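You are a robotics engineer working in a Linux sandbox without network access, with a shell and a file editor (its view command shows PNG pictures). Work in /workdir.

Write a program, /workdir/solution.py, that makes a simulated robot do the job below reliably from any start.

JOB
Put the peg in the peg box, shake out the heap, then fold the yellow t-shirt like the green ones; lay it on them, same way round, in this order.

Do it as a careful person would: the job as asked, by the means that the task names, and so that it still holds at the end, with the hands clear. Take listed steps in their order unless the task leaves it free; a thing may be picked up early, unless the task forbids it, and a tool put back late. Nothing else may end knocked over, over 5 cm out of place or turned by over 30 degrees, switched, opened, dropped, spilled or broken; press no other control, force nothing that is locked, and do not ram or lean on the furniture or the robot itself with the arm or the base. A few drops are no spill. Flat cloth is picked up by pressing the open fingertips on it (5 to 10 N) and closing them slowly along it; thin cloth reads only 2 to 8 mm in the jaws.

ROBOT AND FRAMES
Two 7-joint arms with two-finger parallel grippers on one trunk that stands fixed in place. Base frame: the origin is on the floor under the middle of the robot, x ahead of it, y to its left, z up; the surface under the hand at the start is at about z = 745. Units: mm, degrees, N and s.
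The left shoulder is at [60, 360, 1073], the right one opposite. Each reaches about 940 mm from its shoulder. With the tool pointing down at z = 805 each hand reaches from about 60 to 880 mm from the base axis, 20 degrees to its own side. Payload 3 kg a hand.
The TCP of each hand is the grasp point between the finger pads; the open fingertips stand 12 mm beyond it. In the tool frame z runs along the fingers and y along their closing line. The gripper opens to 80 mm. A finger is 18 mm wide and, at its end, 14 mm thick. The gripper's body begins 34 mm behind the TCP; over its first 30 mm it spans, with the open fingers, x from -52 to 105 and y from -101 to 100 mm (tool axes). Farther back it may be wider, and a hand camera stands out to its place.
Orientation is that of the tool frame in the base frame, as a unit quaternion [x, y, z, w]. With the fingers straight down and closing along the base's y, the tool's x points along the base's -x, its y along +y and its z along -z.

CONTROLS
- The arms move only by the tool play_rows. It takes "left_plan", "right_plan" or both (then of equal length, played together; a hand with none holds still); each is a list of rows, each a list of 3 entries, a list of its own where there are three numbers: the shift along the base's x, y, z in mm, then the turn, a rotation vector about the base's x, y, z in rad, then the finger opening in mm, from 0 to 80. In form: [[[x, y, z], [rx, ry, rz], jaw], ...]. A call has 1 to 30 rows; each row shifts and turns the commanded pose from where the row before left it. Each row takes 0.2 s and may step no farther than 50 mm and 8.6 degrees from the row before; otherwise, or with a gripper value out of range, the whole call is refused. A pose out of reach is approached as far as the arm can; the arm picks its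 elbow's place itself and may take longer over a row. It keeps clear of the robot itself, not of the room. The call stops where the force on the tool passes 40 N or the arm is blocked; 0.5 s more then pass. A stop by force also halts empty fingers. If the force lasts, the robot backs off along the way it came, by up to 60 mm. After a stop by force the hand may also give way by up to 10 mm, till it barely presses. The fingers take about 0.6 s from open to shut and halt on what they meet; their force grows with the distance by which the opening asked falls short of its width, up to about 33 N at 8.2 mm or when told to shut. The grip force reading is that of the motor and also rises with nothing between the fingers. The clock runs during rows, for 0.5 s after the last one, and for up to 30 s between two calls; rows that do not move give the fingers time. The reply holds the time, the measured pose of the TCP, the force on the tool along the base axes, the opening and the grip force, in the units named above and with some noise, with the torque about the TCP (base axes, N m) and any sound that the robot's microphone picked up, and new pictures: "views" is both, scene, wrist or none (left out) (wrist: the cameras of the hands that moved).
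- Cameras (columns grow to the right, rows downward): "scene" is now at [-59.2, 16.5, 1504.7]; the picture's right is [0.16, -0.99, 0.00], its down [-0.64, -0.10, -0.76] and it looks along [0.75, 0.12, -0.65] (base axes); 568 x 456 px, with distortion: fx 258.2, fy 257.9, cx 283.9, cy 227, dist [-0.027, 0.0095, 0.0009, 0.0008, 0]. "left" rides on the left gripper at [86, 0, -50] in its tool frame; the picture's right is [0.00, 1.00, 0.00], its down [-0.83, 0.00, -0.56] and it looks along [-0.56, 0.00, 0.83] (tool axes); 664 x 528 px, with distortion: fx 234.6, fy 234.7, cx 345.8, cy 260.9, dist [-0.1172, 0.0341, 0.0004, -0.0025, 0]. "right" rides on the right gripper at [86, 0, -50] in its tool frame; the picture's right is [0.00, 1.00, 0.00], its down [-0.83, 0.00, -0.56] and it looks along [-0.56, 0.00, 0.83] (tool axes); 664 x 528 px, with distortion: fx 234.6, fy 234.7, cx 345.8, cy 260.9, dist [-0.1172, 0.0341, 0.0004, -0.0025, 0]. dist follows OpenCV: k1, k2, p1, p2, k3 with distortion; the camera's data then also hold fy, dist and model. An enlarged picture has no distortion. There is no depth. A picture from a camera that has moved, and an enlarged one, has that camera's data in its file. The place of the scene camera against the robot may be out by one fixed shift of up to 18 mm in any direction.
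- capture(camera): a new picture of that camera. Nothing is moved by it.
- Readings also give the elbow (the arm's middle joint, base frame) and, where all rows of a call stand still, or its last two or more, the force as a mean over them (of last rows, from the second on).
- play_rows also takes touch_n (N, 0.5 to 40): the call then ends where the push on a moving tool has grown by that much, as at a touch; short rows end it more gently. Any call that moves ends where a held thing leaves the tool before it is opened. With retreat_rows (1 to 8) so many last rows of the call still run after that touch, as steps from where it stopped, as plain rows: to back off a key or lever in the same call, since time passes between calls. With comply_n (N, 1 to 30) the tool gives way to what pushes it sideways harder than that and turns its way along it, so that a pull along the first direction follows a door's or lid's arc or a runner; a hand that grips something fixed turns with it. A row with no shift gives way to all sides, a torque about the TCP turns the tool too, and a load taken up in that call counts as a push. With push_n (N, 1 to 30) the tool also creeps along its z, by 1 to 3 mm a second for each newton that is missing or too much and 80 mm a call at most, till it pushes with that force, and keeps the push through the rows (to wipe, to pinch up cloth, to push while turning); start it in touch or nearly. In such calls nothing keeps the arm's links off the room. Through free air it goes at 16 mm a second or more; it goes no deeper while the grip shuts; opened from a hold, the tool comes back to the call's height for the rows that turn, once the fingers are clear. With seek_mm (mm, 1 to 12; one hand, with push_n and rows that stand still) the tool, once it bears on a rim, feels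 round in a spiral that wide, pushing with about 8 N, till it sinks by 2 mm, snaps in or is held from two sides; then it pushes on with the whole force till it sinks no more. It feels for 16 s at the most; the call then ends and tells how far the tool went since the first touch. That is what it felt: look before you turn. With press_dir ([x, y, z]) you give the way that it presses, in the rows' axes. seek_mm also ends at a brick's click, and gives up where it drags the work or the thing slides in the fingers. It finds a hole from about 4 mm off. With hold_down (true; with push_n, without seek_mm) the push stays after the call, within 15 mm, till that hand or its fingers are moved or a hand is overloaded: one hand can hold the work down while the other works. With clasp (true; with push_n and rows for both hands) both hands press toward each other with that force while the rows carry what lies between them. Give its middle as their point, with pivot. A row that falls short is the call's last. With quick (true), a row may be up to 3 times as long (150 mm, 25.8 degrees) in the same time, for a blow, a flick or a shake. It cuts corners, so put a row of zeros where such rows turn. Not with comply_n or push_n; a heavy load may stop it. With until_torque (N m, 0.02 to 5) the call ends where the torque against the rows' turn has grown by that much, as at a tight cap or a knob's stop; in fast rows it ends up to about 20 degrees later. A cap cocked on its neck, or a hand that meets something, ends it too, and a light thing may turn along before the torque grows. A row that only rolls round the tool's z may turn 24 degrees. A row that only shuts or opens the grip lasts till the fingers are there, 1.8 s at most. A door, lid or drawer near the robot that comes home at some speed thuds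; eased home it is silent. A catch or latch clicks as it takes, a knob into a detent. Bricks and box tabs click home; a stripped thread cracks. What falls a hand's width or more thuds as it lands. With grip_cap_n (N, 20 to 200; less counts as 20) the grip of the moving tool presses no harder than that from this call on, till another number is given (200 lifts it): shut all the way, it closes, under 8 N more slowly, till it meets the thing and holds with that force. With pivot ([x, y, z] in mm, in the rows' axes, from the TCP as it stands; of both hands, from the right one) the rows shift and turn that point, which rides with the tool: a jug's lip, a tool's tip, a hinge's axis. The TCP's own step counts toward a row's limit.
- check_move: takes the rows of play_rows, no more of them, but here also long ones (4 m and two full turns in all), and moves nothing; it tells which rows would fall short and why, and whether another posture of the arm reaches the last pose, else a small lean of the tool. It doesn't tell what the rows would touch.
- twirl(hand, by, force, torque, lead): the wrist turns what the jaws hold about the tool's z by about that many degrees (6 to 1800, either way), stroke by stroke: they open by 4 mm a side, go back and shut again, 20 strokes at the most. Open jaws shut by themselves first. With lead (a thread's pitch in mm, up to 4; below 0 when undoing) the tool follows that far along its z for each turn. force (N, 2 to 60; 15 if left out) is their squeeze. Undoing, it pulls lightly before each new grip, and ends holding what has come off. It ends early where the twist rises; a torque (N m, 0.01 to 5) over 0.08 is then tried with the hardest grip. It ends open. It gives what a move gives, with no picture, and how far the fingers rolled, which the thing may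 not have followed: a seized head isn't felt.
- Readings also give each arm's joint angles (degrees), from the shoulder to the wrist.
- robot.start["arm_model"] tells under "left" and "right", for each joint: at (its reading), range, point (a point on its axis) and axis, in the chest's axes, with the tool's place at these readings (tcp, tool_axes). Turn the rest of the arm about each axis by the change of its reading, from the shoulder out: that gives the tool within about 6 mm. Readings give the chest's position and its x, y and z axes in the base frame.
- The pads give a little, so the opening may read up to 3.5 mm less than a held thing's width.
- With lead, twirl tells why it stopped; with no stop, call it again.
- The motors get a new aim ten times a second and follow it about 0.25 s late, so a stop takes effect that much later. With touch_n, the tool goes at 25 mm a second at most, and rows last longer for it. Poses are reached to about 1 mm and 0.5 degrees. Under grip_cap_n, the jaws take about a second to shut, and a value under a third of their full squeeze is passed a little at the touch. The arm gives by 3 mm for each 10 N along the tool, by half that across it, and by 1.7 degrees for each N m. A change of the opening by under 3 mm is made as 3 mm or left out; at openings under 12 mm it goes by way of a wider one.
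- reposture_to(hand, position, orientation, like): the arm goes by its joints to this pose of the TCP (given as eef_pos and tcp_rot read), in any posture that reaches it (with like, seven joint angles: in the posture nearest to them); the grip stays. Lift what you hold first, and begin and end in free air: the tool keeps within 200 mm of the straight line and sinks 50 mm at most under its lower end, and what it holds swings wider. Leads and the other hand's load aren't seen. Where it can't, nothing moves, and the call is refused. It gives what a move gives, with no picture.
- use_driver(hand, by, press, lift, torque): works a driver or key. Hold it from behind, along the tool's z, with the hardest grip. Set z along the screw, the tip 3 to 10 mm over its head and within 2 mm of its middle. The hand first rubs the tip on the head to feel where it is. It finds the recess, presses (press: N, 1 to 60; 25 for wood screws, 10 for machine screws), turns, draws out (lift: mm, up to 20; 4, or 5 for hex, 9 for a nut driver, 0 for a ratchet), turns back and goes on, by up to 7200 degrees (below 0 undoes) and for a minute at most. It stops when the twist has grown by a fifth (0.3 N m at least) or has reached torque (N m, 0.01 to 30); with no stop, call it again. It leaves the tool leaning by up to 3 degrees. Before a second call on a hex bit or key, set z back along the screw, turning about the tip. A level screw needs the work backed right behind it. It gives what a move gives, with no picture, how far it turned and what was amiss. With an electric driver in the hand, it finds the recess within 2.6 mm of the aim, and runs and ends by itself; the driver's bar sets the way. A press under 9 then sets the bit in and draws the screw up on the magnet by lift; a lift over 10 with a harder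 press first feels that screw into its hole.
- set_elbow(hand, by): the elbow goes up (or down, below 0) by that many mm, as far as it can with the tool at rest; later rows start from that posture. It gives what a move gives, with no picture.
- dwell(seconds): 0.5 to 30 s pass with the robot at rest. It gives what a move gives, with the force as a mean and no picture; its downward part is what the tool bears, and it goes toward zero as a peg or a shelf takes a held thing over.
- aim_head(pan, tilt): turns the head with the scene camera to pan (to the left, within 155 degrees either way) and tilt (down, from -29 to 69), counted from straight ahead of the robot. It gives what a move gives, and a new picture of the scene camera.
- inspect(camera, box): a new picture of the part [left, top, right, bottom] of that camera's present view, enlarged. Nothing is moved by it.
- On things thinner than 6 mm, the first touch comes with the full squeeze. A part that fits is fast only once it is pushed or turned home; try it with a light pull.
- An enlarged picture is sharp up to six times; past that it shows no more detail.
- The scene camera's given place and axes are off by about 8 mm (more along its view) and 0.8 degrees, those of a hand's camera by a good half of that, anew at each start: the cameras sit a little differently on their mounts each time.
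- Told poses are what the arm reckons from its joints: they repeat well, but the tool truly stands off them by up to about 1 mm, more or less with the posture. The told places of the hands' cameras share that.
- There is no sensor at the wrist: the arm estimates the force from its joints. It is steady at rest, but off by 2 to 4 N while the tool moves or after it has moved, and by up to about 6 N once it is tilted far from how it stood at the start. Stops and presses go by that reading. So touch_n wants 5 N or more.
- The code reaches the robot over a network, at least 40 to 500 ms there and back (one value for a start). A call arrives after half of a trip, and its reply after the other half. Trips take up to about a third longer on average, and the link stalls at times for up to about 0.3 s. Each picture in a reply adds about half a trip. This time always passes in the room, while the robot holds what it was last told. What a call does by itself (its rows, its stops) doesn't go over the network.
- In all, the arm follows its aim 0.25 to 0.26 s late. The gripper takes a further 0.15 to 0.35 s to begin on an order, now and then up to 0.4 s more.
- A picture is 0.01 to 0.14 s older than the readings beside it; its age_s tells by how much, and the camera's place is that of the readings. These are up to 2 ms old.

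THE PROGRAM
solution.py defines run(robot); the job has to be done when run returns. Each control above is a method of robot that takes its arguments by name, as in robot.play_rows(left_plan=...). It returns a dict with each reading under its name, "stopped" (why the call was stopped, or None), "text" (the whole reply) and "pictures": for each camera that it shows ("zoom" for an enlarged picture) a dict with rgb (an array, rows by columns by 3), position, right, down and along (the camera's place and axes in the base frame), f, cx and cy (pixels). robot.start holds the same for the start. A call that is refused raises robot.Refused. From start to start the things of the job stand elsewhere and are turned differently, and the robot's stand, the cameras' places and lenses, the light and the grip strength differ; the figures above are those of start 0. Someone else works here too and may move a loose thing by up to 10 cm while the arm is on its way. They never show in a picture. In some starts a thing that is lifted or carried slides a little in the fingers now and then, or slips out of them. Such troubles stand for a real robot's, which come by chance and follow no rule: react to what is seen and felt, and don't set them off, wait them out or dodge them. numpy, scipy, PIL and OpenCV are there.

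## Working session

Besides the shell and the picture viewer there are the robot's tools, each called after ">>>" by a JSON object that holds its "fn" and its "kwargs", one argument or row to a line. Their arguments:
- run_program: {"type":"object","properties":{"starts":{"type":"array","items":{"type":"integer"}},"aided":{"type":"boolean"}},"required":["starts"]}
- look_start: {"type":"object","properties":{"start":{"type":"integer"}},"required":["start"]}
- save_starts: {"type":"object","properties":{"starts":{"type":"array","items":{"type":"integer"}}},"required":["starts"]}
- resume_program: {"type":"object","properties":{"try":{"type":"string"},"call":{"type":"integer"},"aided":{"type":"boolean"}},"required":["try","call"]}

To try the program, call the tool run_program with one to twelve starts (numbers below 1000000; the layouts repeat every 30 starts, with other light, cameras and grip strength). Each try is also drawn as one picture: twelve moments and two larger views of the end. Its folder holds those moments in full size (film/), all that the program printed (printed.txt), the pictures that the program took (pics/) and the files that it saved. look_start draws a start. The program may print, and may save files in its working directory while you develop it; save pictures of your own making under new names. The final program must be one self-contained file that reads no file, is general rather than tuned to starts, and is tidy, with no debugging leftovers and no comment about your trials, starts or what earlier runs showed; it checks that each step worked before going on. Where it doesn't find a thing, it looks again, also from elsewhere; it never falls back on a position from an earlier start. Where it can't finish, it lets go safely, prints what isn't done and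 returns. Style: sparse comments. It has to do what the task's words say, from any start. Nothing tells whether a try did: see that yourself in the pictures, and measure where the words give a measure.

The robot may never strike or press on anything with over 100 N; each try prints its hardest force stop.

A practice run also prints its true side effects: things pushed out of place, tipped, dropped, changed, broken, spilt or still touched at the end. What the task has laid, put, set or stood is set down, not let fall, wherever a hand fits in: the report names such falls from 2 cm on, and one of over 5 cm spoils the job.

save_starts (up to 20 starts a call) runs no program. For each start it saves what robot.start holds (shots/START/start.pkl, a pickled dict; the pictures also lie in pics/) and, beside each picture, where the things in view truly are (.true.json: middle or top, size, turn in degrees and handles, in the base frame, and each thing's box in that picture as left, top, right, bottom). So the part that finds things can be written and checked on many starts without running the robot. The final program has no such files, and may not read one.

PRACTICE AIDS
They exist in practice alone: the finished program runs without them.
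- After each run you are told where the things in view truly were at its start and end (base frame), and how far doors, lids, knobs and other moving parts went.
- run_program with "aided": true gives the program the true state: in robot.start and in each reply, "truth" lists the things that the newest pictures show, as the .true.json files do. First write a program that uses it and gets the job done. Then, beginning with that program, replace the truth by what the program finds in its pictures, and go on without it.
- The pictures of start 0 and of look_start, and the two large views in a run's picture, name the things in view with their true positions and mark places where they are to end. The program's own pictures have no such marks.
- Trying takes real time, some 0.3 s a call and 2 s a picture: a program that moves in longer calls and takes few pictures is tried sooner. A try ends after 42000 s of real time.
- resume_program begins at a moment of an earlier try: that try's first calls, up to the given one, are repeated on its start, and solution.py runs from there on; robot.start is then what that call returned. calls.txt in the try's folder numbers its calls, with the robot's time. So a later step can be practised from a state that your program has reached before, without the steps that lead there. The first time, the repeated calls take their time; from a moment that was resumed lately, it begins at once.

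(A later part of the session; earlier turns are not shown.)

View /workdir/runs/030_start290/film.png

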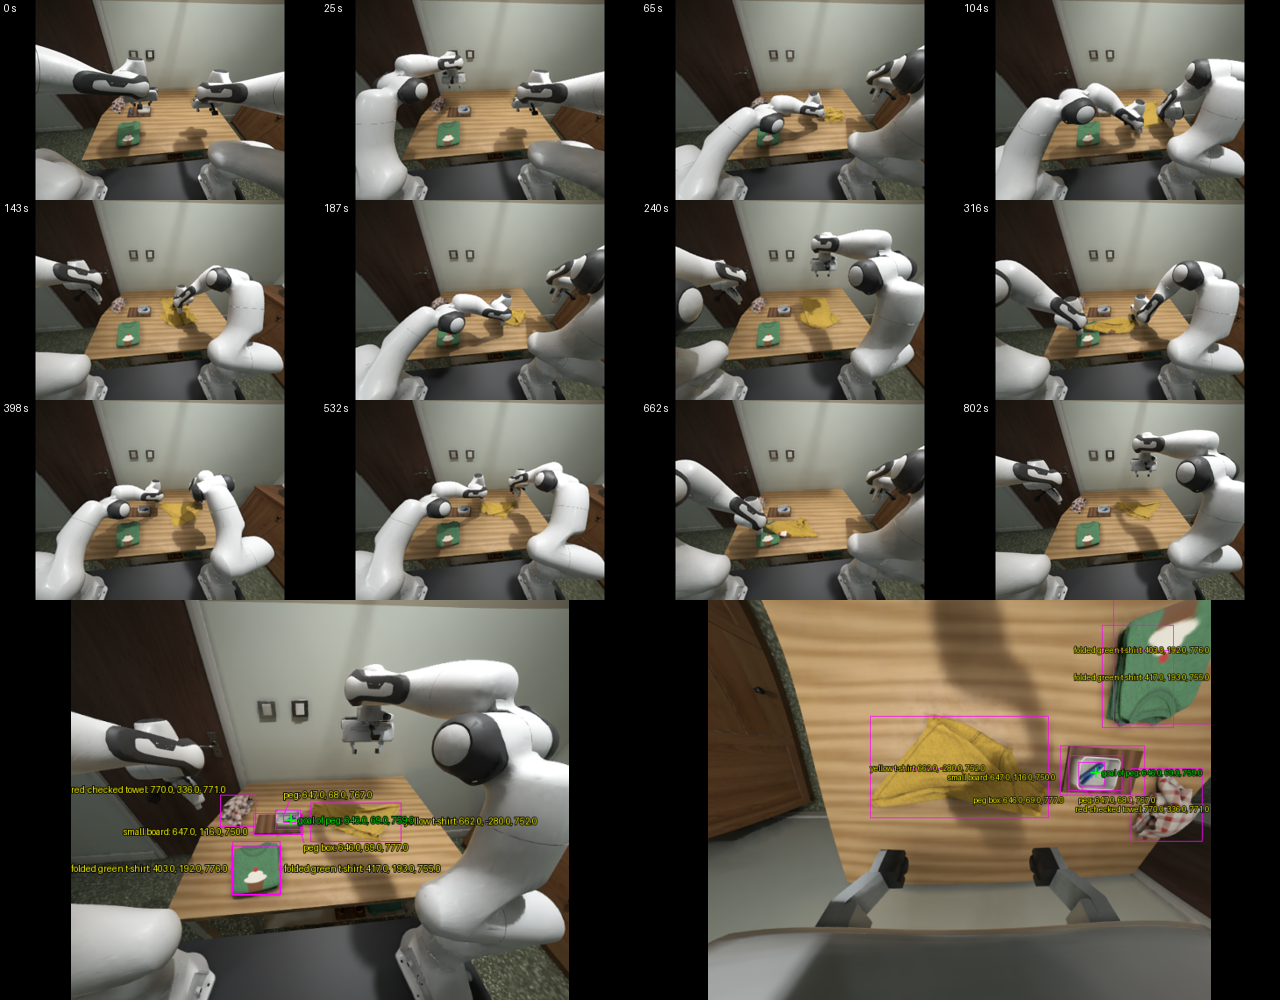

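```bash
cd /workdir; python3 -c "
from PIL import Image
print(Image.open('runs/030_start290/film.png').size)"; awk '{d=$2-p; p=$2; printf "%s:%.0f%s ", $1, d, ($4=="play_rows")?"":"R"} END{print ""}' runs/030_start290/calls.txt; echo; awk '{d=$2-p; p=$2; printf "%s:%.0f%s ", $1, d, ($4=="play_rows")?"":"R"} END{print ""}' runs/030_start279/calls.txt
```

```text
(1280, 1000)
1:2 2:2 3:1 4:3 5:3 6:1 7:2 8:2 9:3 10:1 11:1 12:2 13:2 14:2 15:2 16:2R 17:4 18:6 19:2 20:2 21:2R 22:3 23:2 24:13 25:6 26:2 27:3 28:4 29:6 30:3 31:3 32:4 33:8 34:7 35:2 36:3 37:2R 38:1R 39:4 40:3 41:3 42:1 43:13 44:6 45:2 46:3 47:5 48:3 49:6 50:2 51:2 52:2R 53:4 54:3 55:8 56:6 57:3 58:2 59:5 60:5 61:2 62:4 63:3 64:10 65:7 66:2 67:3 68:2R 69:2R 70:1 71:2 72:2 73:2 74:2 75:4 76:3 77:3 78:2 79:4 80:6 81:6 82:2 83:4 84:2 85:9 86:6 87:3 88:3 89:8 90:6 91:2 92:3 93:1R 94:4 95:8 96:3 97:5 98:8 99:3 100:4 101:4 102:9 103:6 104:3 105:2 106:4 107:6 108:2 109:3 110:3R 111:5 112:13 113:4 114:5 115:3 116:3 117:2R 118:2R 119:5 120:4 121:7 122:2 123:3 124:2R 125:4 126:3 127:3 128:1 129:4 130:6 131:2 132:2 133:4 134:3 135:9 136:5 137:3 138:3 139:9 140:6 141:3 142:4 143:1R 144:3 145:2 146:8 147:7 148:3 149:3 150:9 151:6 152:3 153:3 154:2R 155:1R 156:4 157:14 158:7 159:2 160:3 161:2R 162:1R 163:4 164:7 165:6 166:2 167:2 168:2R 169:2 170:2 171:9 172:6 173:2 174:3 175:3 176:6 177:2 178:3 179:2R 180:2R 181:4 182:9 183:6 184:3 185:4 186:2R 187:3 188:2 189:13 190:6 191:3 192:3 193:3 194:6 195:3 196:3 197:2R 198:3 199:2 200:9 201:6 202:2 203:3 204:3 205:5 206:6 207:3 208:2R 

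1:2 2:3 3:1 4:3 5:2 6:2 7:2 8:2 9:4 10:2 11:1 12:2 13:2 14:2 15:3 16:2R 17:5 18:6 19:7 20:2 21:2R 22:3 23:2 24:10 25:6 26:2 27:3 28:8 29:6 30:3 31:3 32:5 33:13 34:3 35:6 36:2 37:3 38:4 39:13 40:7 41:2 42:3 43:2R 44:4 45:8 46:4 47:5 48:2 49:3 50:2R 51:4 52:13 53:7 54:2 55:3 56:2R 57:4 58:13 59:3 60:5 61:2 62:3 63:2R 64:3 65:4 66:3 67:2 68:4 69:2 70:3 71:2R 72:2 73:3 74:14 75:3 76:3 77:3 78:2R 79:4 80:4 81:2 82:2 83:3 84:2 85:3 86:2R 87:3 88:4 89:8 90:2 91:3 92:5 93:2 94:3 
```

```bash
cd /workdir; cat > dev/v8.py <<'E'
import sys,glob
from PIL import Image, ImageDraw
ims=[]
for d in sorted(glob.glob(f'runs/{sys.argv[2]}_*')):
    im=Image.open(d+'/film.png').crop((700,600,1220,1000)); ImageDraw.Draw(im).text((12,4),d.split('start')[1],fill='red'); ims.append(im)
W=Image.new('RGB',(520*3,400*((len(ims)+2)//3)))
for i,im in enumerate(ims): W.paste(im,(520*(i%3),400*(i//3)))
W.save(sys.argv[1])
E
python3 dev/v8.py out/a.png 030
```

```text
(no output)
```

View /workdir/out/a.png

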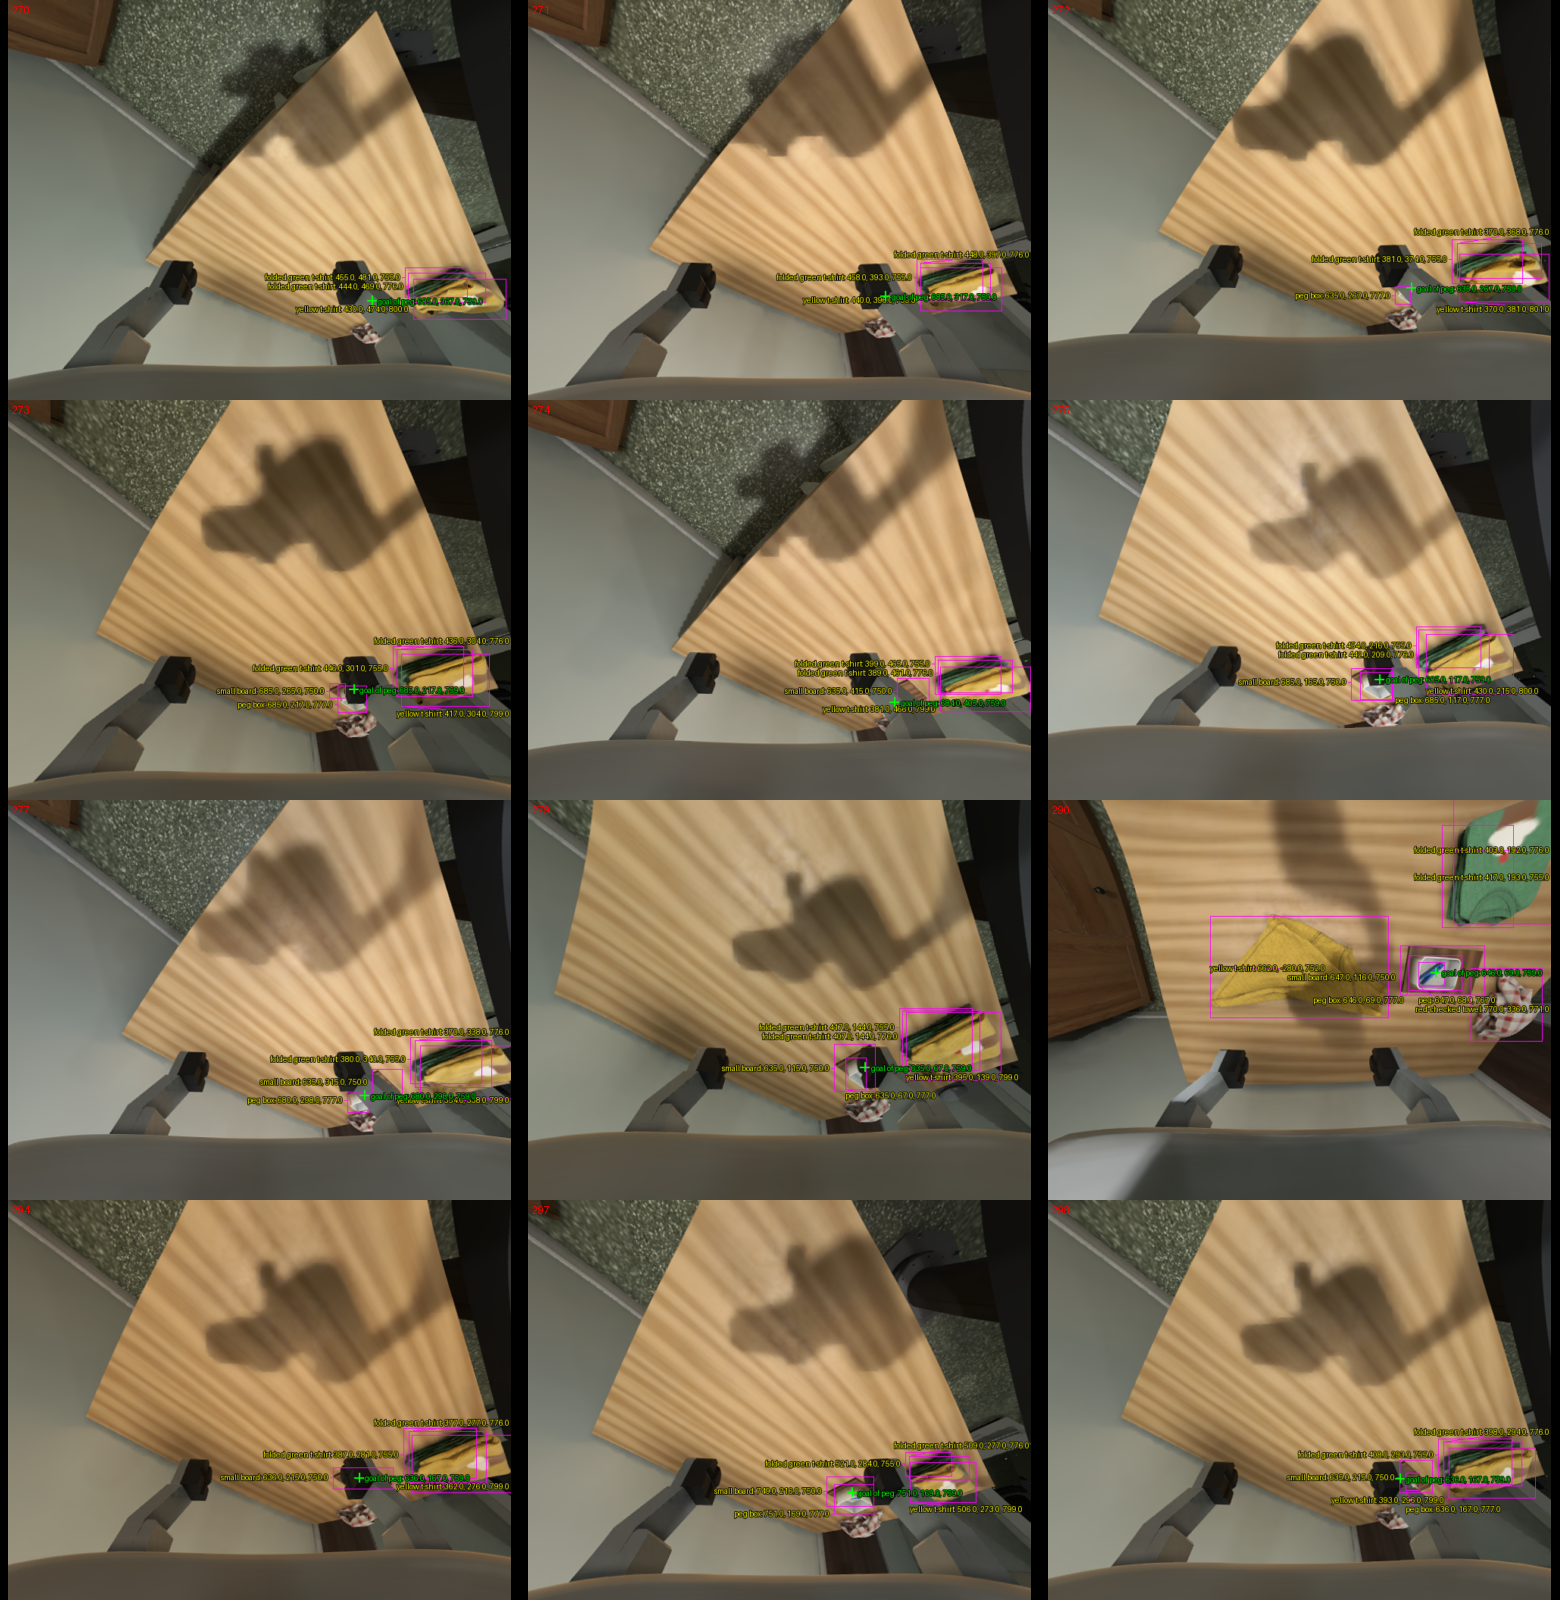

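```bash
cd /workdir; cat > dev/st.py <<'E'
import sys,glob,re,ast
for pat in sys.argv[1:]:
  for f in sorted(glob.glob(f'runs/{pat}*/log.txt')):
    L=open(f).read().split('\n'); T=None; out=[]; pp=[]
    for l in L:
        if l.startswith('      T'): T=re.search(r'\[\[.*?\]\]',l).group(0); T=ast.literal_eval(T); op=re.search(r"'(open\w*|lying\w*|share\w*)': ([0-9.]+)",l)
        if l.startswith('   PP'): pp.append(l[6]+re.sub(r'[ .]+',',',re.search(r'\[ *(.*?)\.?\]',l).group(1)))
        if l.startswith('NOTE state'):
            w=l.split()
            out.append(f"  {' '.join(pp[-4:])} => {w[2]} A={float(w[3])/1000:.0f} P={w[4][0]} c={w[5]} h={w[6]} m={w[7]} "+(' '.join(f'{n}{p[0]},{p[1]}' for n,p in zip(['H','H','S','S','N'],T)) if T else '')); pp=[]
    if len(out)>3:
        print(f); print('\n'.join(out))
E
python3 dev/st.py 028 | cut -c1-170; grep -m1 "^      T" runs/028_start240/log.txt
```

```text
runs/028_start240/log.txt
   => None A=38 P=F c=10.3 h=34.1 m=0 H569,-74 H541,-84 S533,-112 S660,-75 N618,-89
  l662,-74 r411,-166 => tip A=94 P=F c=1.2 h=19.1 m=0 H523,-79 H723,-286 S447,-188 S739,175 N517,65
  l651,164 r459,-88 => shoulders A=146 P=F c=1.4 h=1.7 m=0 H745,98 H743,-216 S411,-295 S434,154 N323,-54
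  l427,166 r711,93 => None A=116 P=F c=4.6 h=9.8 m=0 H737,-11 H753,-199 S418,-289 S434,-56 N325,-48
  l335,-3 r452,-297 => None A=114 P=F c=4.1 h=9.7 m=1 H729,-12 H743,-196 S413,-288 S423,-60 N320,-45
  l714,30 r554,-130 => tip A=100 P=F c=0.7 h=10.9 m=0 H756,150 H571,43 S742,-277 S427,76 N510,-166
  l430,-17 r651,-243 => shoulders A=148 P=F c=0.9 h=2.2 m=0 H740,106 H740,-204 S402,-299 S410,173 N319,-57
  l418,-280 r709,-192 l343,24 r336,-116 => None A=45 P=F c=8.1 h=20.6 m=0 H693,-31 H691,-79 S538,-138 S493,-91 N479,-94
  l552,22 r480,-10 => tip A=63 P=F c=4.3 h=10.2 m=0 H648,72 H494,-12 S709,-203 S529,131 N572,-115
  l528,124 r504,-170 => tip A=61 P=F c=7.7 h=16.8 m=0 H500,-68 H731,-276 S720,-288 S734,189 N652,-49
  l732,185 r497,-175 => tip A=110 P=F c=9.1 h=2.2 m=0 H417,97 H428,-218 S723,-296 S728,194 N633,-46
runs/028_start241/log.txt
   => None A=33 P=F c=7.8 h=26.6 m=0 H574,-146 H609,-213 S549,-187 S588,-72 N605,-144
  l579,-87 r561,-193 => tip A=107 P=T c=8.9 h=1.6 m=0 H425,53 H434,-265 S745,-306 S731,149 N631,-88
  l428,30 r437,-246 => hem A=143 P=F c=3.6 h=1.2 m=0 H824,95 H845,-203 S512,-280 S479,120 N420,-54
  l422,4 r535,-291 => shoulders A=126 P=F c=1.5 h=6.0 m=0 H794,41 H795,-254 S555,-224 S443,32 N406,-145
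  l430,16 r468,-297 => shoulders A=127 P=F c=1.1 h=4.8 m=1 H784,50 H797,-251 S551,-222 S437,29 N401,-147
  l428,14 r467,-299 => shoulders A=128 P=F c=1.2 h=4.3 m=2 H778,55 H799,-247 S549,-221 S432,34 N397,-148
  l426,15 r469,-298 => shoulders A=129 P=F c=1.1 h=3.9 m=3 H774,58 H799,-244 S547,-221 S428,34 N395,-149
  l767,44 r781,-232 => hem A=147 P=F c=1.1 h=1.9 m=0 H846,99 H847,-209 S502,-289 S483,133 N418,-47
  l464,109 r459,-207 => shoulders A=147 P=F c=1.3 h=3.4 m=0 H740,115 H752,-202 S437,-269 S402,186 N324,-53
  l345,27 r351,-113 l694,21 r694,-119 => None A=24 P=F c=12.6 h=40.6 m=0 H614,-35 H576,-87 S525,-139 S521,-115 N598,-58
  l596,-14 r457,-125 => tip A=59 P=F c=9.0 h=8.7 m=0 H642,-258 H634,-256 S565,-77 S694,-1 N763,76
  l744,132 r476,-154 => tip A=62 P=F c=9.1 h=9.7 m=0 H566,-248 H735,-259 S509,-66 S646,90 N731,47
  l736,107 r428,-155 => tip A=67 P=F c=7.2 h=12.2 m=0 H605,-267 H672,-299 S471,-27 S652,80 N711,59
runs/028_start243/log.txt
   => None A=35 P=F c=6.9 h=24.0 m=0 H574,-249 H556,-315 S554,-247 S626,-177 N616,-224
  l619,-195 r487,-220 => tip A=94 P=F c=1.4 h=18.6 m=0 H508,-173 H729,-393 S423,-264 S734,93 N515,-18
  l657,64 r445,-170 => shoulders A=146 P=F c=1.6 h=1.1 m=0 H740,32 H744,-283 S408,-358 S418,116 N319,-118
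  l430,106 r706,23 => None A=138 P=F c=2.4 h=1.4 m=0 H738,47 H753,-266 S416,-355 S427,-46 N322,-113
  l368,43 r371,-273 => None A=138 P=F c=1.4 h=1.1 m=1 H724,45 H735,-272 S402,-357 S413,-42 N310,-115
  l359,43 r365,-273 => None A=138 P=F c=1.1 h=1.2 m=2 H716,45 H727,-271 S392,-358 S400,-45 N301,-118
  l348,41 r365,-274 => shoulders A=138 P=F c=1.5 h=1.1 m=0 H738,23 H732,-287 S396,-361 S415,-50 N315,-125
  l358,33 r366,-283 => shoulders A=138 P=F c=1.6 h=2.0 m=0 H744,17 H727,-291 S396,-356 S411,-36 N315,-121
  l735,-3 r719,-278 => hem A=140 P=F c=1.1 h=1.4 m=0 H841,32 H823,-273 S492,-347 S484,0 N413,-101
  l467,51 r448,-264 => shoulders A=141 P=F c=1.3 h=1.4 m=0 H737,42 H735,-266 S400,-359 S389,-11 N320,-116
  l337,-38 r334,-178 l648,-47 r648,-187 => None A=21 P=F c=17.7 h=46.9 m=0 H524,-102 H531,-147 S538,-181 S550,-70 N549,-126
  l500,-38 => None A=45 P=F c=5.1 h=11.6 m=0 H507,72 H506,-10 S383,-31 S496,182 N474,149
  l444,300 => None A=46 P=F c=5.1 h=11.6 m=1 H507,72 H506,-10 S383,-31 S496,182 N474,149
  l443,286 => None A=45 P=F c=5.1 h=11.6 m=2 H507,72 H506,-10 S383,-31 S496,182 N474,149
  l442,272 => None A=45 P=F c=5.3 h=11.7 m=3 H507,72 H506,-10 S383,-31 S496,182 N474,149
   => heap A=29 P=F c=7.3 h=32.8 m=0 H558,-245 H482,-270 S509,-277 S589,-254 N589,-462
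  l557,-266 r502,-63 => tip A=44 P=F c=10.2 h=9.4 m=0 H742,25 H675,42 S698,13 S644,-301 N673,-242
runs/028_start244/log.txt
   => None A=35 P=F c=10.5 h=31.1 m=0 H495,-77 H510,-142 S495,-79 S575,-36 N568,-87
  l568,-47 r407,-183 => tip A=95 P=F c=1.7 h=19.1 m=0 H524,-85 H731,-291 S431,-170 S725,204 N517,76
  l661,166 r454,-72 => shoulders A=26 P=F c=17.1 h=46.0 m=0 H739,-156 H756,-239 S663,-287 S707,-189 N697,-211
  l718,-97 r410,-13 => tip A=54 P=F c=7.8 h=16.3 m=0 H537,-63 H739,-208 S523,50 S586,83 N723,14
  l751,123 r474,-44 => tip A=63 P=F c=6.1 h=10.7 m=0 H540,-65 H733,-225 S501,9 S585,65 N680,51
  l760,131 => tip A=63 P=F c=6.1 h=10.7 m=1 H540,-65 H733,-225 S501,9 S585,65 N680,51
  l752,119 r558,5 => tip A=64 P=F c=11.5 h=7.7 m=0 H571,-142 H702,-209 S480,37 S586,-4 N664,82
  l739,122 => tip A=33 P=F c=6.2 h=33.2 m=0 H522,-152 H669,-127 S466,-117 S503,-223 N610,-98
  l501,-65 r451,-93 => tip A=63 P=F c=7.7 h=15.1 m=0 H733,-221 H506,-110 S654,142 S571,-139 N654,102
  l735,164 r522,-132 => tip A=80 P=F c=6.5 h=12.5 m=0 H726,-253 H509,-130 S644,183 S465,-59 N637,139
  l735,173 r480,-66 => tips A=96 P=F c=6.3 h=9.7 m=0 H418,-183 H483,75 S787,19 S733,-222 N722,38
  l775,127 => tips A=96 P=F c=6.2 h=9.7 m=1 H418,-183 H483,75 S787,19 S733,-222 N722,38
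  l770,114 r406,-158 => tip A=74 P=F c=7.0 h=14.7 m=0 H717,-285 H509,-104 S669,189 S497,-28 N698,145
  l751,192 r510,-86 => tips A=125 P=T c=3.7 h=2.8 m=0 H430,-241 H741,-237 S637,85 S391,106 N636,157
runs/028_start245/log.txt
   => None A=35 P=F c=8.4 h=25.5 m=0 H536,-322 H549,-389 S530,-325 S568,-238 N609,-324
  l566,-254 r520,-216 => tip A=81 P=F c=1.7 h=15.9 m=0 H506,-291 H713,-463 S524,-442 S728,-4 N554,-180
  l673,-66 r522,-344 => shoulders A=131 P=F c=1.4 h=2.6 m=0 H659,-14 H736,-318 S414,-455 S390,22 N324,-216
  l371,-59 r375,-375 => shoulders A=130 P=F c=1.4 h=2.4 m=0 H656,-16 H725,-323 S404,-453 S381,21 N315,-216
  l658,-41 r718,-310 => hem A=144 P=F c=0.9 h=3.4 m=0 H837,-53 H839,-372 S530,-421 S507,-65 N411,-213
  l460,-57 r458,-373 => shoulders A=147 P=F c=1.2 h=2.9 m=0 H737,-52 H742,-372 S405,-454 S418,-6 N317,-218
runs/028_start247/log.txt
   => None A=35 P=F c=9.4 h=27.4 m=0 H525,-199 H516,-261 S486,-189 S575,-126 N553,-207
  l567,-142 r476,-231 => tip A=93 P=F c=2.2 h=17.8 m=0 H518,-129 H742,-349 S435,-217 S723,151 N520,28
  l661,113 r455,-127 => shoulders A=144 P=F c=1.5 h=1.1 m=0 H745,78 H741,-234 S402,-306 S430,151 N320,-68
  l342,-5 r348,-145 l680,-7 r683,-147 => None A=22 P=F c=22.8 h=51.8 m=0 H589,-40 H659,9 S596,-67 S595,-61 N610,-41
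  l603,46 r422,-185 => tip A=63 P=T c=5.5 h=14.9 m=0 H590,-16 H674,91 S656,-189 S711,-318 N691,-289
  l731,113 r496,-204 => tip A=76 P=F c=5.4 h=15.5 m=0 H542,36 H683,103 S535,-162 S562,-281 N720,-333
  l721,119 r571,-269 => tips A=53 P=F c=6.2 h=12.3 m=0 H587,-19 H710,80 S664,-216 S739,-320 N632,-288
  l742,104 r415,-188 => tip A=42 P=F c=7.5 h=22.1 m=0 H638,-61 H718,83 S576,-163 S674,-307 N721,-303
  l717,114 r411,-193 => tip A=51 P=F c=8.8 h=17.1 m=0 H660,-63 H747,86 S574,-157 S592,-279 N726,-318
  l722,122 => tip A=51 P=F c=8.8 h=17.3 m=1 H660,-63 H746,86 S574,-157 S592,-279 N726,-318
  l723,108 r534,-176 => tip A=65 P=F c=6.1 h=13.8 m=0 H634,51 H706,103 S546,-145 S570,-259 N715,-320
  l734,130 r536,-200 => tip A=73 P=F c=7.1 h=14.5 m=0 H566,40 H693,103 S539,-160 S572,-274 N716,-332
runs/028_start249/log.txt
   => None A=34 P=F c=9.1 h=26.7 m=0 H532,-316 H517,-382 S497,-303 S570,-239 N569,-338
  l567,-252 r486,-210 => tip A=78 P=F c=2.2 h=16.5 m=0 H508,-351 H705,-534 S532,-498 S734,-61 N557,-240
  l676,-122 r527,-401 => shoulders A=130 P=F c=1.5 h=2.5 m=0 H652,-56 H738,-366 S411,-507 S395,-28 N327,-269
  l376,-109 r378,-425 => shoulders A=127 P=F c=1.6 h=2.7 m=0 H647,-64 H722,-378 S393,-509 S392,-33 N322,-269
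  l651,-90 r714,-359 => hem A=143 P=F c=1.0 h=4.7 m=0 H843,-110 H834,-425 S534,-455 S532,-88 N413,-265
  l466,-109 r460,-425 => shoulders A=147 P=F c=1.2 h=3.4 m=0 H741,-102 H741,-423 S403,-506 S426,-53 N321,-270
  l440,-52 r708,-109 => None A=115 P=F c=4.6 h=9.8 m=0 H735,-146 H748,-319 S409,-411 S431,-168 N322,-173
  l334,-127 r454,-420 => None A=115 P=F c=3.9 h=10.0 m=1 H726,-143 H741,-314 S406,-411 S421,-174 N317,-170
  l715,-93 r517,-175 => tip A=80 P=F c=4.6 h=12.9 m=0 H756,-102 H618,-211 S720,-504 S460,-273 N625,-474
  l736,-86 r491,-309 => tips A=116 P=T c=6.3 h=9.2 m=0 H769,-131 H562,-121 S453,-313 S690,-480 N560,-463
  l550,-98 r505,-206 => tip A=99 P=T c=2.3 h=12.1 m=0 H552,-230 H703,-70 S424,-176 S741,-534 N512,-419
  l444,-268 r658,-500 => shoulders A=146 P=T c=1.2 h=2.3 m=0 H741,-416 H720,-97 S409,-69 S411,-509 N323,-270
  r414,-60 l441,-241 => tip A=90 P=F c=1.3 h=16.3 m=0 H739,-51 H532,-267 S732,-519 S456,-173 N535,-425
  l474,-269 r673,-514 => shoulders A=148 P=F c=1.2 h=3.4 m=0 H744,-104 H742,-424 S411,-502 S399,-27 N320,-270
runs/028_start250/log.txt
   => None A=36 P=F c=10.3 h=23.7 m=0 H503,-195 H524,-258 S483,-227 S524,-110 N556,-202
  l516,-127 r560,-192 => tip A=113 P=T c=9.2 h=2.5 m=0 H410,42 H421,-279 S724,-335 S737,140 N637,-97
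  l414,16 r427,-260 => hem A=140 P=F c=3.0 h=1.7 m=0 H838,84 H841,-222 S484,-222 S473,89 N415,-67
  l459,82 r463,-234 => shoulders A=141 P=F c=4.4 h=2.9 m=0 H743,101 H749,-215 S413,-297 S378,95 N346,-60
runs/028_start260/log.txt
   => None A=36 P=F c=6.7 h=26.9 m=0 H537,-307 H522,-386 S497,-314 S628,-270 N585,-331
  l616,-276 r469,-212 => tip A=99 P=F c=1.9 h=18.6 m=0 H538,-316 H740,-533 S428,-402 S737,-72 N518,-157
  l659,-73 r446,-306 => shoulders A=144 P=F c=1.7 h=1.8 m=0 H739,-115 H737,-423 S409,-509 S431,-57 N322,-269
  l436,-44 r703,-119 l422,-395 r704,-319 => None A=97 P=F c=5.8 h=22.4 m=0 H742,-149 H729,-280 S455,-310 S418,-214 N325,-165
  l422,-93 r513,-75 => tip A=79 P=F c=4.1 h=8.5 m=0 H548,-385 H683,-467 S447,-269 S638,-160 N615,-87
  l659,-67 r460,-277 => tip A=79 P=F c=4.1 h=8.5 m=1 H548,-385 H683,-467 S447,-269 S638,-160 N615,-87
  l659,-81 r473,-272 => tip A=79 P=F c=4.5 h=9.3 m=2 H544,-382 H681,-467 S442,-270 S636,-160 N617,-87
  l662,-96 r482,-267 => tips A=57 P=F c=3.3 h=13.9 m=0 H500,-349 H449,-501 S754,-456 S320,-401 N548,-502
  l381,-337 r431,-181 => tip A=97 P=F c=8.6 h=1.6 m=0 H483,-106 H462,-424 S734,-522 S681,-64 N607,-305
  l477,-128 r466,-404 => hem A=136 P=F c=4.7 h=2.0 m=0 H838,-123 H835,-417 S480,-419 S489,-133 N413,-269
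  l462,-112 r463,-428 => shoulders A=147 P=F c=2.3 h=2.1 m=0 H744,-91 H755,-408 S427,-501 S411,-36 N326,-270
runs/028_start264/log.txt
   => None A=36 P=F c=8.0 h=26.1 m=0 H530,-275 H526,-353 S486,-284 S601,-226 N581,-287
  l592,-240 r528,-201 => tip A=106 P=T c=9.0 h=1.7 m=0 H414,-78 H450,-396 S726,-422 S729,40 N622,-195
  l421,-101 r452,-375 => hem A=138 P=F c=3.0 h=1.6 m=0 H829,-21 H841,-319 S489,-325 S474,-21 N415,-171
  l460,-14 r465,-330 => shoulders A=142 P=F c=1.1 h=1.9 m=0 H739,-3 H746,-317 S412,-401 S376,-18 N325,-164
runs/028_start267/log.txt
   => None A=36 P=F c=9.7 h=26.6 m=0 H606,-297 H613,-370 S597,-310 S659,-213 N669,-306
  l657,-231 r596,-170 => tip A=103 P=T c=8.8 h=1.2 m=0 H423,-85 H464,-398 S729,-426 S735,38 N648,-196
  l434,-111 r473,-384 => hem A=144 P=F c=2.2 h=2.3 m=0 H855,-7 H854,-311 S519,-397 S506,-3 N433,-154
  l490,-2 r483,-318 => shoulders A=141 P=F c=1.2 h=2.3 m=0 H783,-9 H778,-327 S447,-402 S423,-13 N364,-162
  l391,-41 r380,-181 l648,-51 r642,-191 => None A=46 P=F c=5.3 h=15.3 m=0 H599,314 H601,255 S421,93 S337,157 N434,164
  l561,333 r644,-160 => tip A=97 P=F c=0.9 h=13.0 m=0 H751,47 H549,-139 S742,-431 S440,-59 N516,-308
  l455,-158 r657,-400 => shoulders A=144 P=F c=1.5 h=1.4 m=0 H782,4 H787,-307 S456,-401 S460,72 N367,-161
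  l387,-39 r383,-179 l665,-44 r657,-184 => None A=44 P=T c=7.3 h=16.3 m=0 H572,184 H427,107 S530,254 S495,256 N602,297
  l562,331 r468,-93 => tip A=73 P=T c=7.9 h=10.8 m=0 H477,-282 H735,-398 S543,-171 S624,-12 N704,7
runs/028_start268/log.txt
   => None A=35 P=F c=6.9 h=29.2 m=0 H548,-291 H517,-301 S499,-258 S612,-261 N547,-296
  l606,-263 r423,-235 => tip A=99 P=F c=1.8 h=18.5 m=0 H524,-223 H734,-448 S425,-323 S738,34 N504,-71
  l641,18 r441,-227 => shoulders A=143 P=F c=1.9 h=1.3 m=0 H742,-21 H740,-332 S403,-405 S435,51 N319,-163
  r343,-207 l636,-77 r634,-217 l493,354 => None A=33 P=F c=15.9 h=36.7 m=0 H495,327 H474,298 S381,258 S400,296 N398,208
  l354,360 r461,-5 => tip A=34 P=F c=6.1 h=30.8 m=0 H588,-188 H691,-308 S726,-334 S738,-181 N674,-217
  l737,-70 r485,4 => tip A=55 P=F c=7.3 h=12.6 m=0 H545,-121 H452,-138 S732,-347 S744,-191 N609,-174
  l533,-32 r553,-134 => tip A=86 P=T c=4.4 h=14.4 m=0 H601,-14 H639,28 S451,-276 S617,-363 N685,-396
      T [[767, -232, 746], [839, -247, 746], [859, -362, 746], [817, -162, 746], [916, -301, 750]] size [57, 225, 91, 222]{'top_z': 856.0, 'lies_open': 0.2}
```

```bash
cd /workdir; cat > dev/st2.py <<'E'
import sys,glob,re,ast,numpy as np
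N=['H1','H2','S1','S2','N']
for pat in sys.argv[1:]:
  for f in sorted(glob.glob(f'runs/{pat}*/log.txt')):
    L=open(f).read().split('\n'); T=None; cur=[]; k=0; P=None
    for l in L:
        if l.startswith('      T'): T=np.array(ast.literal_eval(re.search(r'\[\[.*?\]\]',l).group(0)))
        if l.startswith('#') and re.search(r'(draw_out|by_tips)/pinch\]',l):
            for h,x,y,z,o in re.findall(r'\| (\w) \[ *(-?\d+)\.? +(-?\d+)\.?\] ([\d.]+) o=([\d.]+)',l):
                if float(o)<25:
                    d=np.linalg.norm(T[:,:2]-[int(x),int(y)],axis=1); i=np.argsort(d)
                    cur.append(f"{h}:{N[i[0]]}@{d[i[0]]:3.0f} {N[i[1]]}@{d[i[1]]:3.0f} o={o:4}")
        if l.startswith('#') and re.search(r'/spread\]',l):
            p=[(int(x),int(y)) for x,y in re.findall(r'\| \w \[ *(-?\d+)\.? +(-?\d+)\.?\]',l)]
            cur.append(f"gap{np.linalg.norm(np.subtract(*p)):.0f}")
        if l.startswith('NOTE state'):
            w=l.split(); k+=1
            if cur: print(f[5:17],k,' | '.join(cur),f"=> {w[2]} A={float(w[3])/1000:.0f} c={w[5]} h={w[6]}")
            cur=[]
E
python3 dev/st2.py 022 026 028 | sed 's/_start/./' | cut -c1-150
```

```text
022.181 2 l:S2@ 17 H1@ 66 o=3.6  | r:S1@  7 H2@ 95 o=4.6  | gap454 => tip A=110 c=8.7 h=1.7
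022.182 2 l:S2@ 16 N@ 58 o=3.4  | r:H2@ 20 S1@ 95 o=6.1  | gap458 => tip A=93 c=1.4 h=18.0
022.183 2 l:S2@ 16 S1@ 55 o=3.8  | r:H2@ 20 S1@ 98 o=2.9  | gap486 => tip A=95 c=1.3 h=19.2
022.187 2 l:S2@ 14 N@ 62 o=3.6  | r:H2@ 18 S1@ 64 o=3.0  | gap476 => tip A=97 c=1.1 h=19.2
022.190 2 l:S2@ 17 H1@ 65 o=3.2  | r:H2@ 26 S1@113 o=3.9  | gap456 => tip A=88 c=1.9 h=16.4
022.194 2 l:S2@ 13 N@ 72 o=4.5  | r:H2@ 16 S1@146 o=3.5  | gap460 => tip A=95 c=1.4 h=18.8
022.200 2 l:S2@ 17 N@ 54 o=3.9  | r:H2@ 25 S1@142 o=6.5  | gap452 => tip A=87 c=2.0 h=16.1
022.205 2 l:S2@ 11 H1@ 75 o=3.9  | r:H2@ 21 S1@120 o=7.8  | gap467 => tip A=85 c=1.4 h=15.6
022.206 2 l:S2@ 20 N@ 36 o=3.5  | r:H2@ 16 S1@ 62 o=3.8  | gap472 => tip A=93 c=1.5 h=18.0
022.207 2 l:S2@ 12 N@ 72 o=3.1  | r:H2@  8 S1@ 50 o=3.4  | gap482 => tip A=95 c=1.2 h=18.4
022.208 2 l:S2@  6 N@ 41 o=4.0  | r:H2@ 13 S1@ 91 o=3.6  | gap466 => tip A=95 c=1.8 h=18.3
022.209 2 l:S2@ 11 N@ 42 o=3.6  | r:H2@ 17 S1@113 o=3.4  | gap464 => tip A=94 c=2.1 h=17.3
026.216 2 l:S2@  8 N@ 36 o=4.0  | r:H2@ 26 S1@100 o=3.6  | gap461 => tip A=92 c=1.4 h=17.9
026.218 2 l:S2@ 15 H1@ 60 o=3.2  | r:H2@ 18 S1@ 96 o=2.8  | gap486 => tip A=93 c=1.6 h=18.7
026.221 2 l:S2@ 15 N@ 54 o=4.3  | r:H2@ 17 S1@138 o=3.5  | gap477 => tip A=94 c=2.0 h=18.6
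026.222 2 l:S2@ 13 N@ 56 o=3.8  | r:H2@ 12 S1@121 o=3.0  | gap476 => tip A=93 c=1.4 h=18.4
026.223 2 l:S2@  9 N@ 69 o=3.8  | r:H2@ 11 S1@107 o=3.8  | gap475 => tip A=95 c=1.4 h=18.6
026.226 2 l:S2@ 18 N@ 39 o=3.5  | r:H2@ 16 S1@ 50 o=3.2  | gap466 => tip A=93 c=1.0 h=18.4
026.227 2 l:S2@ 17 N@ 77 o=3.6  | r:H2@ 13 S1@ 79 o=3.2  | gap459 => tip A=90 c=1.6 h=15.6
026.228 2 l:S2@ 14 H1@ 76 o=3.7  | r:H2@ 12 S1@118 o=3.3  | gap466 => tip A=88 c=1.6 h=15.8
026.229 2 l:S2@ 15 N@ 56 o=3.4  | r:H2@ 14 S1@ 83 o=3.1  | gap473 => tip A=96 c=1.1 h=19.0
026.231 2 l:S2@ 16 H1@ 60 o=3.8  | r:H2@ 16 S1@161 o=4.1  | gap475 => tip A=92 c=1.8 h=17.8
026.232 2 l:S2@ 19 N@ 34 o=3.7  | r:H2@ 18 S1@ 71 o=2.9  | gap479 => tip A=93 c=0.8 h=18.8
026.233 2 l:S2@ 12 H1@ 62 o=4.4  | r:H2@ 23 S1@ 93 o=4.7  | gap460 => tip A=91 c=1.8 h=17.9
028.240 2 l:S2@  2 N@ 46 o=3.8  | r:H2@ 21 S1@174 o=3.8  | gap459 => tip A=94 c=1.2 h=19.1
028.240 6 l:H1@ 42 H2@226 o=7.7  | r:S1@ 14 N@ 81 o=3.5  | gap433 => tip A=100 c=0.7 h=10.9
028.240 9 l:S2@127 N@137 o=3.5  | r:S1@ 32 N@ 61 o=4.8  | gap304 => tip A=63 c=4.3 h=10.2
028.240 10 l:S2@  7 H1@131 o=3.8  | r:S1@ 18 H2@ 28 o=4.2  | gap462 => tip A=61 c=7.7 h=16.8
028.240 11 l:S2@  4 N@247 o=3.8  | r:S1@ 13 H2@ 27 o=3.8  | gap468 => tip A=110 c=9.1 h=2.2
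028.241 2 l:S2@ 17 H1@ 59 o=3.3  | r:S1@ 12 H2@115 o=4.8  | gap447 => tip A=107 c=8.9 h=1.6
028.241 11 l:H1@ 26 N@ 44 o=4.1  | r:H2@ 41 H1@ 60 o=3.7  | gap363 => tip A=59 c=9.0 h=8.7
028.241 12 l:N@ 60 S2@143 o=4.1  | r:H2@ 28 H1@ 82 o=4.4  | gap394 => tip A=62 c=9.1 h=9.7
028.241 13 l:N@ 59 S2@ 90 o=3.3  | r:H2@ 89 H1@111 o=3.7  | gap393 => tip A=67 c=7.2 h=12.2
028.243 2 l:S2@ 19 N@ 30 o=4.4  | r:H2@ 19 S1@120 o=2.4  | gap459 => tip A=94 c=1.4 h=18.6
028.243 12 l:S2@ 55 H1@ 57 o=8.1  => None A=45 c=5.1 h=11.6
028.243 13 l:S2@129 N@154 o=0.0  => None A=46 c=5.1 h=11.6
028.243 14 l:S2@117 N@140 o=0.0  => None A=45 c=5.1 h=11.6
028.243 15 l:S2@105 N@128 o=0.0  => None A=45 c=5.3 h=11.7
028.243 17 l:H1@ 22 S2@ 33 o=6.2  | r:S2@ 79 N@ 94 o=4.8  | gap309 => tip A=44 c=10.2 h=9.4
028.244 2 l:S2@ 11 N@ 40 o=3.6  | r:H2@ 11 S1@163 o=6.9  | gap476 => tip A=95 c=1.7 h=19.1
028.244 4 l:H1@ 65 S2@ 96 o=6.6  | r:H2@ 17 H1@ 79 o=2.8  | gap307 => tip A=54 c=7.8 h=16.3
028.244 5 l:N@112 S2@169 o=2.5  | r:H2@ 14 H1@110 o=3.7  | gap343 => tip A=63 c=6.1 h=10.7
028.244 6 l:N@114 S2@188 o=0.0  => tip A=63 c=6.1 h=10.7
028.244 7 l:N@ 99 S2@176 o=2.6  | r:H2@ 29 H1@138 o=4.0  | gap324 => tip A=64 c=11.5 h=7.7
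028.244 8 l:N@ 85 S2@198 o=1.3  => tip A=33 c=6.2 h=33.2
028.244 9 l:S1@ 63 H1@ 89 o=4.7  | r:H1@ 20 S2@ 67 o=4.9  | gap390 => tip A=63 c=7.7 h=15.1
028.244 10 l:S1@ 83 N@101 o=3.7  | r:H1@ 21 S2@149 o=4.0  | gap440 => tip A=80 c=6.5 h=12.5
028.244 11 l:S1@ 91 N@104 o=4.1  | r:S2@ 18 H2@ 71 o=3.5  | gap350 => tips A=96 c=6.3 h=9.7
028.244 12 l:N@105 S1@110 o=0.0  => tips A=96 c=6.2 h=9.7
028.244 13 l:N@ 90 S1@ 96 o=4.3  | r:H1@ 27 H2@148 o=2.6  | gap452 => tip A=74 c=7.0 h=14.7
028.244 14 l:N@ 70 S1@ 81 o=2.0  | r:H2@ 18 S2@ 59 o=3.4  | gap365 => tips A=125 c=3.7 h=2.8
028.245 2 l:S2@ 15 H1@ 75 o=3.5  | r:H2@ 29 S1@ 59 o=5.0  | gap460 => tip A=81 c=1.7 h=15.9
028.247 2 l:S2@ 18 N@ 66 o=4.0  | r:H2@ 19 S1@104 o=3.0  | gap470 => tip A=93 c=2.2 h=17.8
028.247 5 l:H2@ 66 N@ 86 o=3.6  | r:S2@ 65 N@ 69 o=7.4  | gap423 => tip A=63 c=5.5 h=14.9
028.247 6 l:H2@ 61 H1@190 o=4.0  | r:N@ 20 S2@100 o=3.2  | gap448 => tip A=76 c=5.4 h=15.5
028.247 7 l:H2@ 41 H1@197 o=4.0  | r:S2@ 16 S1@112 o=3.6  | gap415 => tips A=53 c=6.2 h=12.3
028.247 8 l:H2@ 40 H1@198 o=3.6  | r:N@  8 S2@ 89 o=4.4  | gap426 => tip A=42 c=7.5 h=22.1
028.247 9 l:H2@ 32 H1@193 o=3.8  | r:N@  9 S2@113 o=4.0  | gap434 => tip A=51 c=8.8 h=17.1
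028.247 11 l:H2@ 31 H1@181 o=4.8  | r:N@ 22 S2@111 o=3.2  | gap431 => tip A=65 c=6.1 h=13.8
028.247 12 l:H2@ 39 H1@127 o=3.6  | r:N@ 24 S2@ 78 o=3.2  | gap454 => tip A=73 c=7.1 h=14.5
028.249 2 l:S2@ 13 H1@ 73 o=3.4  | r:H2@ 20 S1@ 44 o=3.4  | gap454 => tip A=78 c=2.2 h=16.5
028.249 9 l:H1@ 49 H2@221 o=4.8  | r:S1@ 61 N@ 96 o=5.3  | gap427 => tip A=80 c=4.6 h=12.9
028.249 10 l:H1@ 28 H2@174 o=3.9  | r:S2@ 49 H2@160 o=3.4  | gap330 => tips A=116 c=6.3 h=9.2
028.249 11 l:H2@ 25 H1@220 o=3.1  | r:S2@ 15 N@103 o=3.1  | gap452 => tip A=99 c=2.3 h=12.1
028.249 13 r:S1@ 10 N@229 o=5.0  | l:H1@ 20 S2@135 o=4.5  | gap446 => tip A=90 c=1.3 h=16.3
028.250 2 l:S2@ 19 H1@ 68 o=3.9  | r:S1@  4 H2@140 o=4.5  | gap453 => tip A=113 c=9.2 h=2.5
028.260 2 l:S2@ 15 N@ 65 o=3.6  | r:H2@ 10 S1@ 75 o=3.0  | gap452 => tip A=99 c=1.9 h=18.6
028.260 5 l:S2@120 N@121 o=3.6  | r:H1@ 27 H2@ 27 o=4.3  | gap331 => tip A=79 c=4.1 h=8.5
028.260 7 l:N@ 46 S2@ 82 o=0.0  | r:S1@ 27 H1@134 o=3.3  => tip A=79 c=4.5 h=9.3
028.260 8 l:N@ 47 S2@ 70 o=0.7  | r:S1@ 41 H1@130 o=3.3  | gap253 => tips A=57 c=3.3 h=13.9
028.260 9 l:S2@ 88 H1@121 o=3.3  | r:S1@  8 H2@ 35 o=3.6  | gap422 => tip A=97 c=8.6 h=1.6
028.264 2 l:S2@ 16 N@ 49 o=3.8  | r:S1@  2 H2@ 77 o=3.6  | gap450 => tip A=106 c=9.0 h=1.7
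028.267 2 l:S2@ 16 N@ 79 o=3.7  | r:S1@  8 H2@ 46 o=5.9  | gap442 => tip A=103 c=8.8 h=1.2
028.267 6 l:H1@ 42 H2@ 87 o=3.3  | r:S1@ 13 N@116 o=3.7  | gap446 => tip A=97 c=0.9 h=13.0
028.267 9 l:N@ 53 S1@ 85 o=4.1  | r:H2@ 21 H1@103 o=4.1  | gap359 => tip A=73 c=7.9 h=10.8
028.268 2 l:S2@  7 H1@ 67 o=3.2  | r:H2@ 19 S1@ 87 o=3.6  | gap472 => tip A=99 c=1.8 h=18.5
028.268 5 l:S2@ 78 S1@106 o=4.3  | r:S1@ 14 H2@ 20 o=6.3  | gap249 => tip A=34 c=6.1 h=30.8
028.268 6 l:S2@113 N@162 o=5.4  | r:S1@ 16 H1@ 49 o=6.8  | gap248 => tip A=55 c=7.3 h=12.6
028.268 7 l:H1@ 90 H2@134 o=7.6  | r:S1@ 24 N@ 49 o=4.1  | gap398 => tip A=86 c=4.4 h=14.4
```

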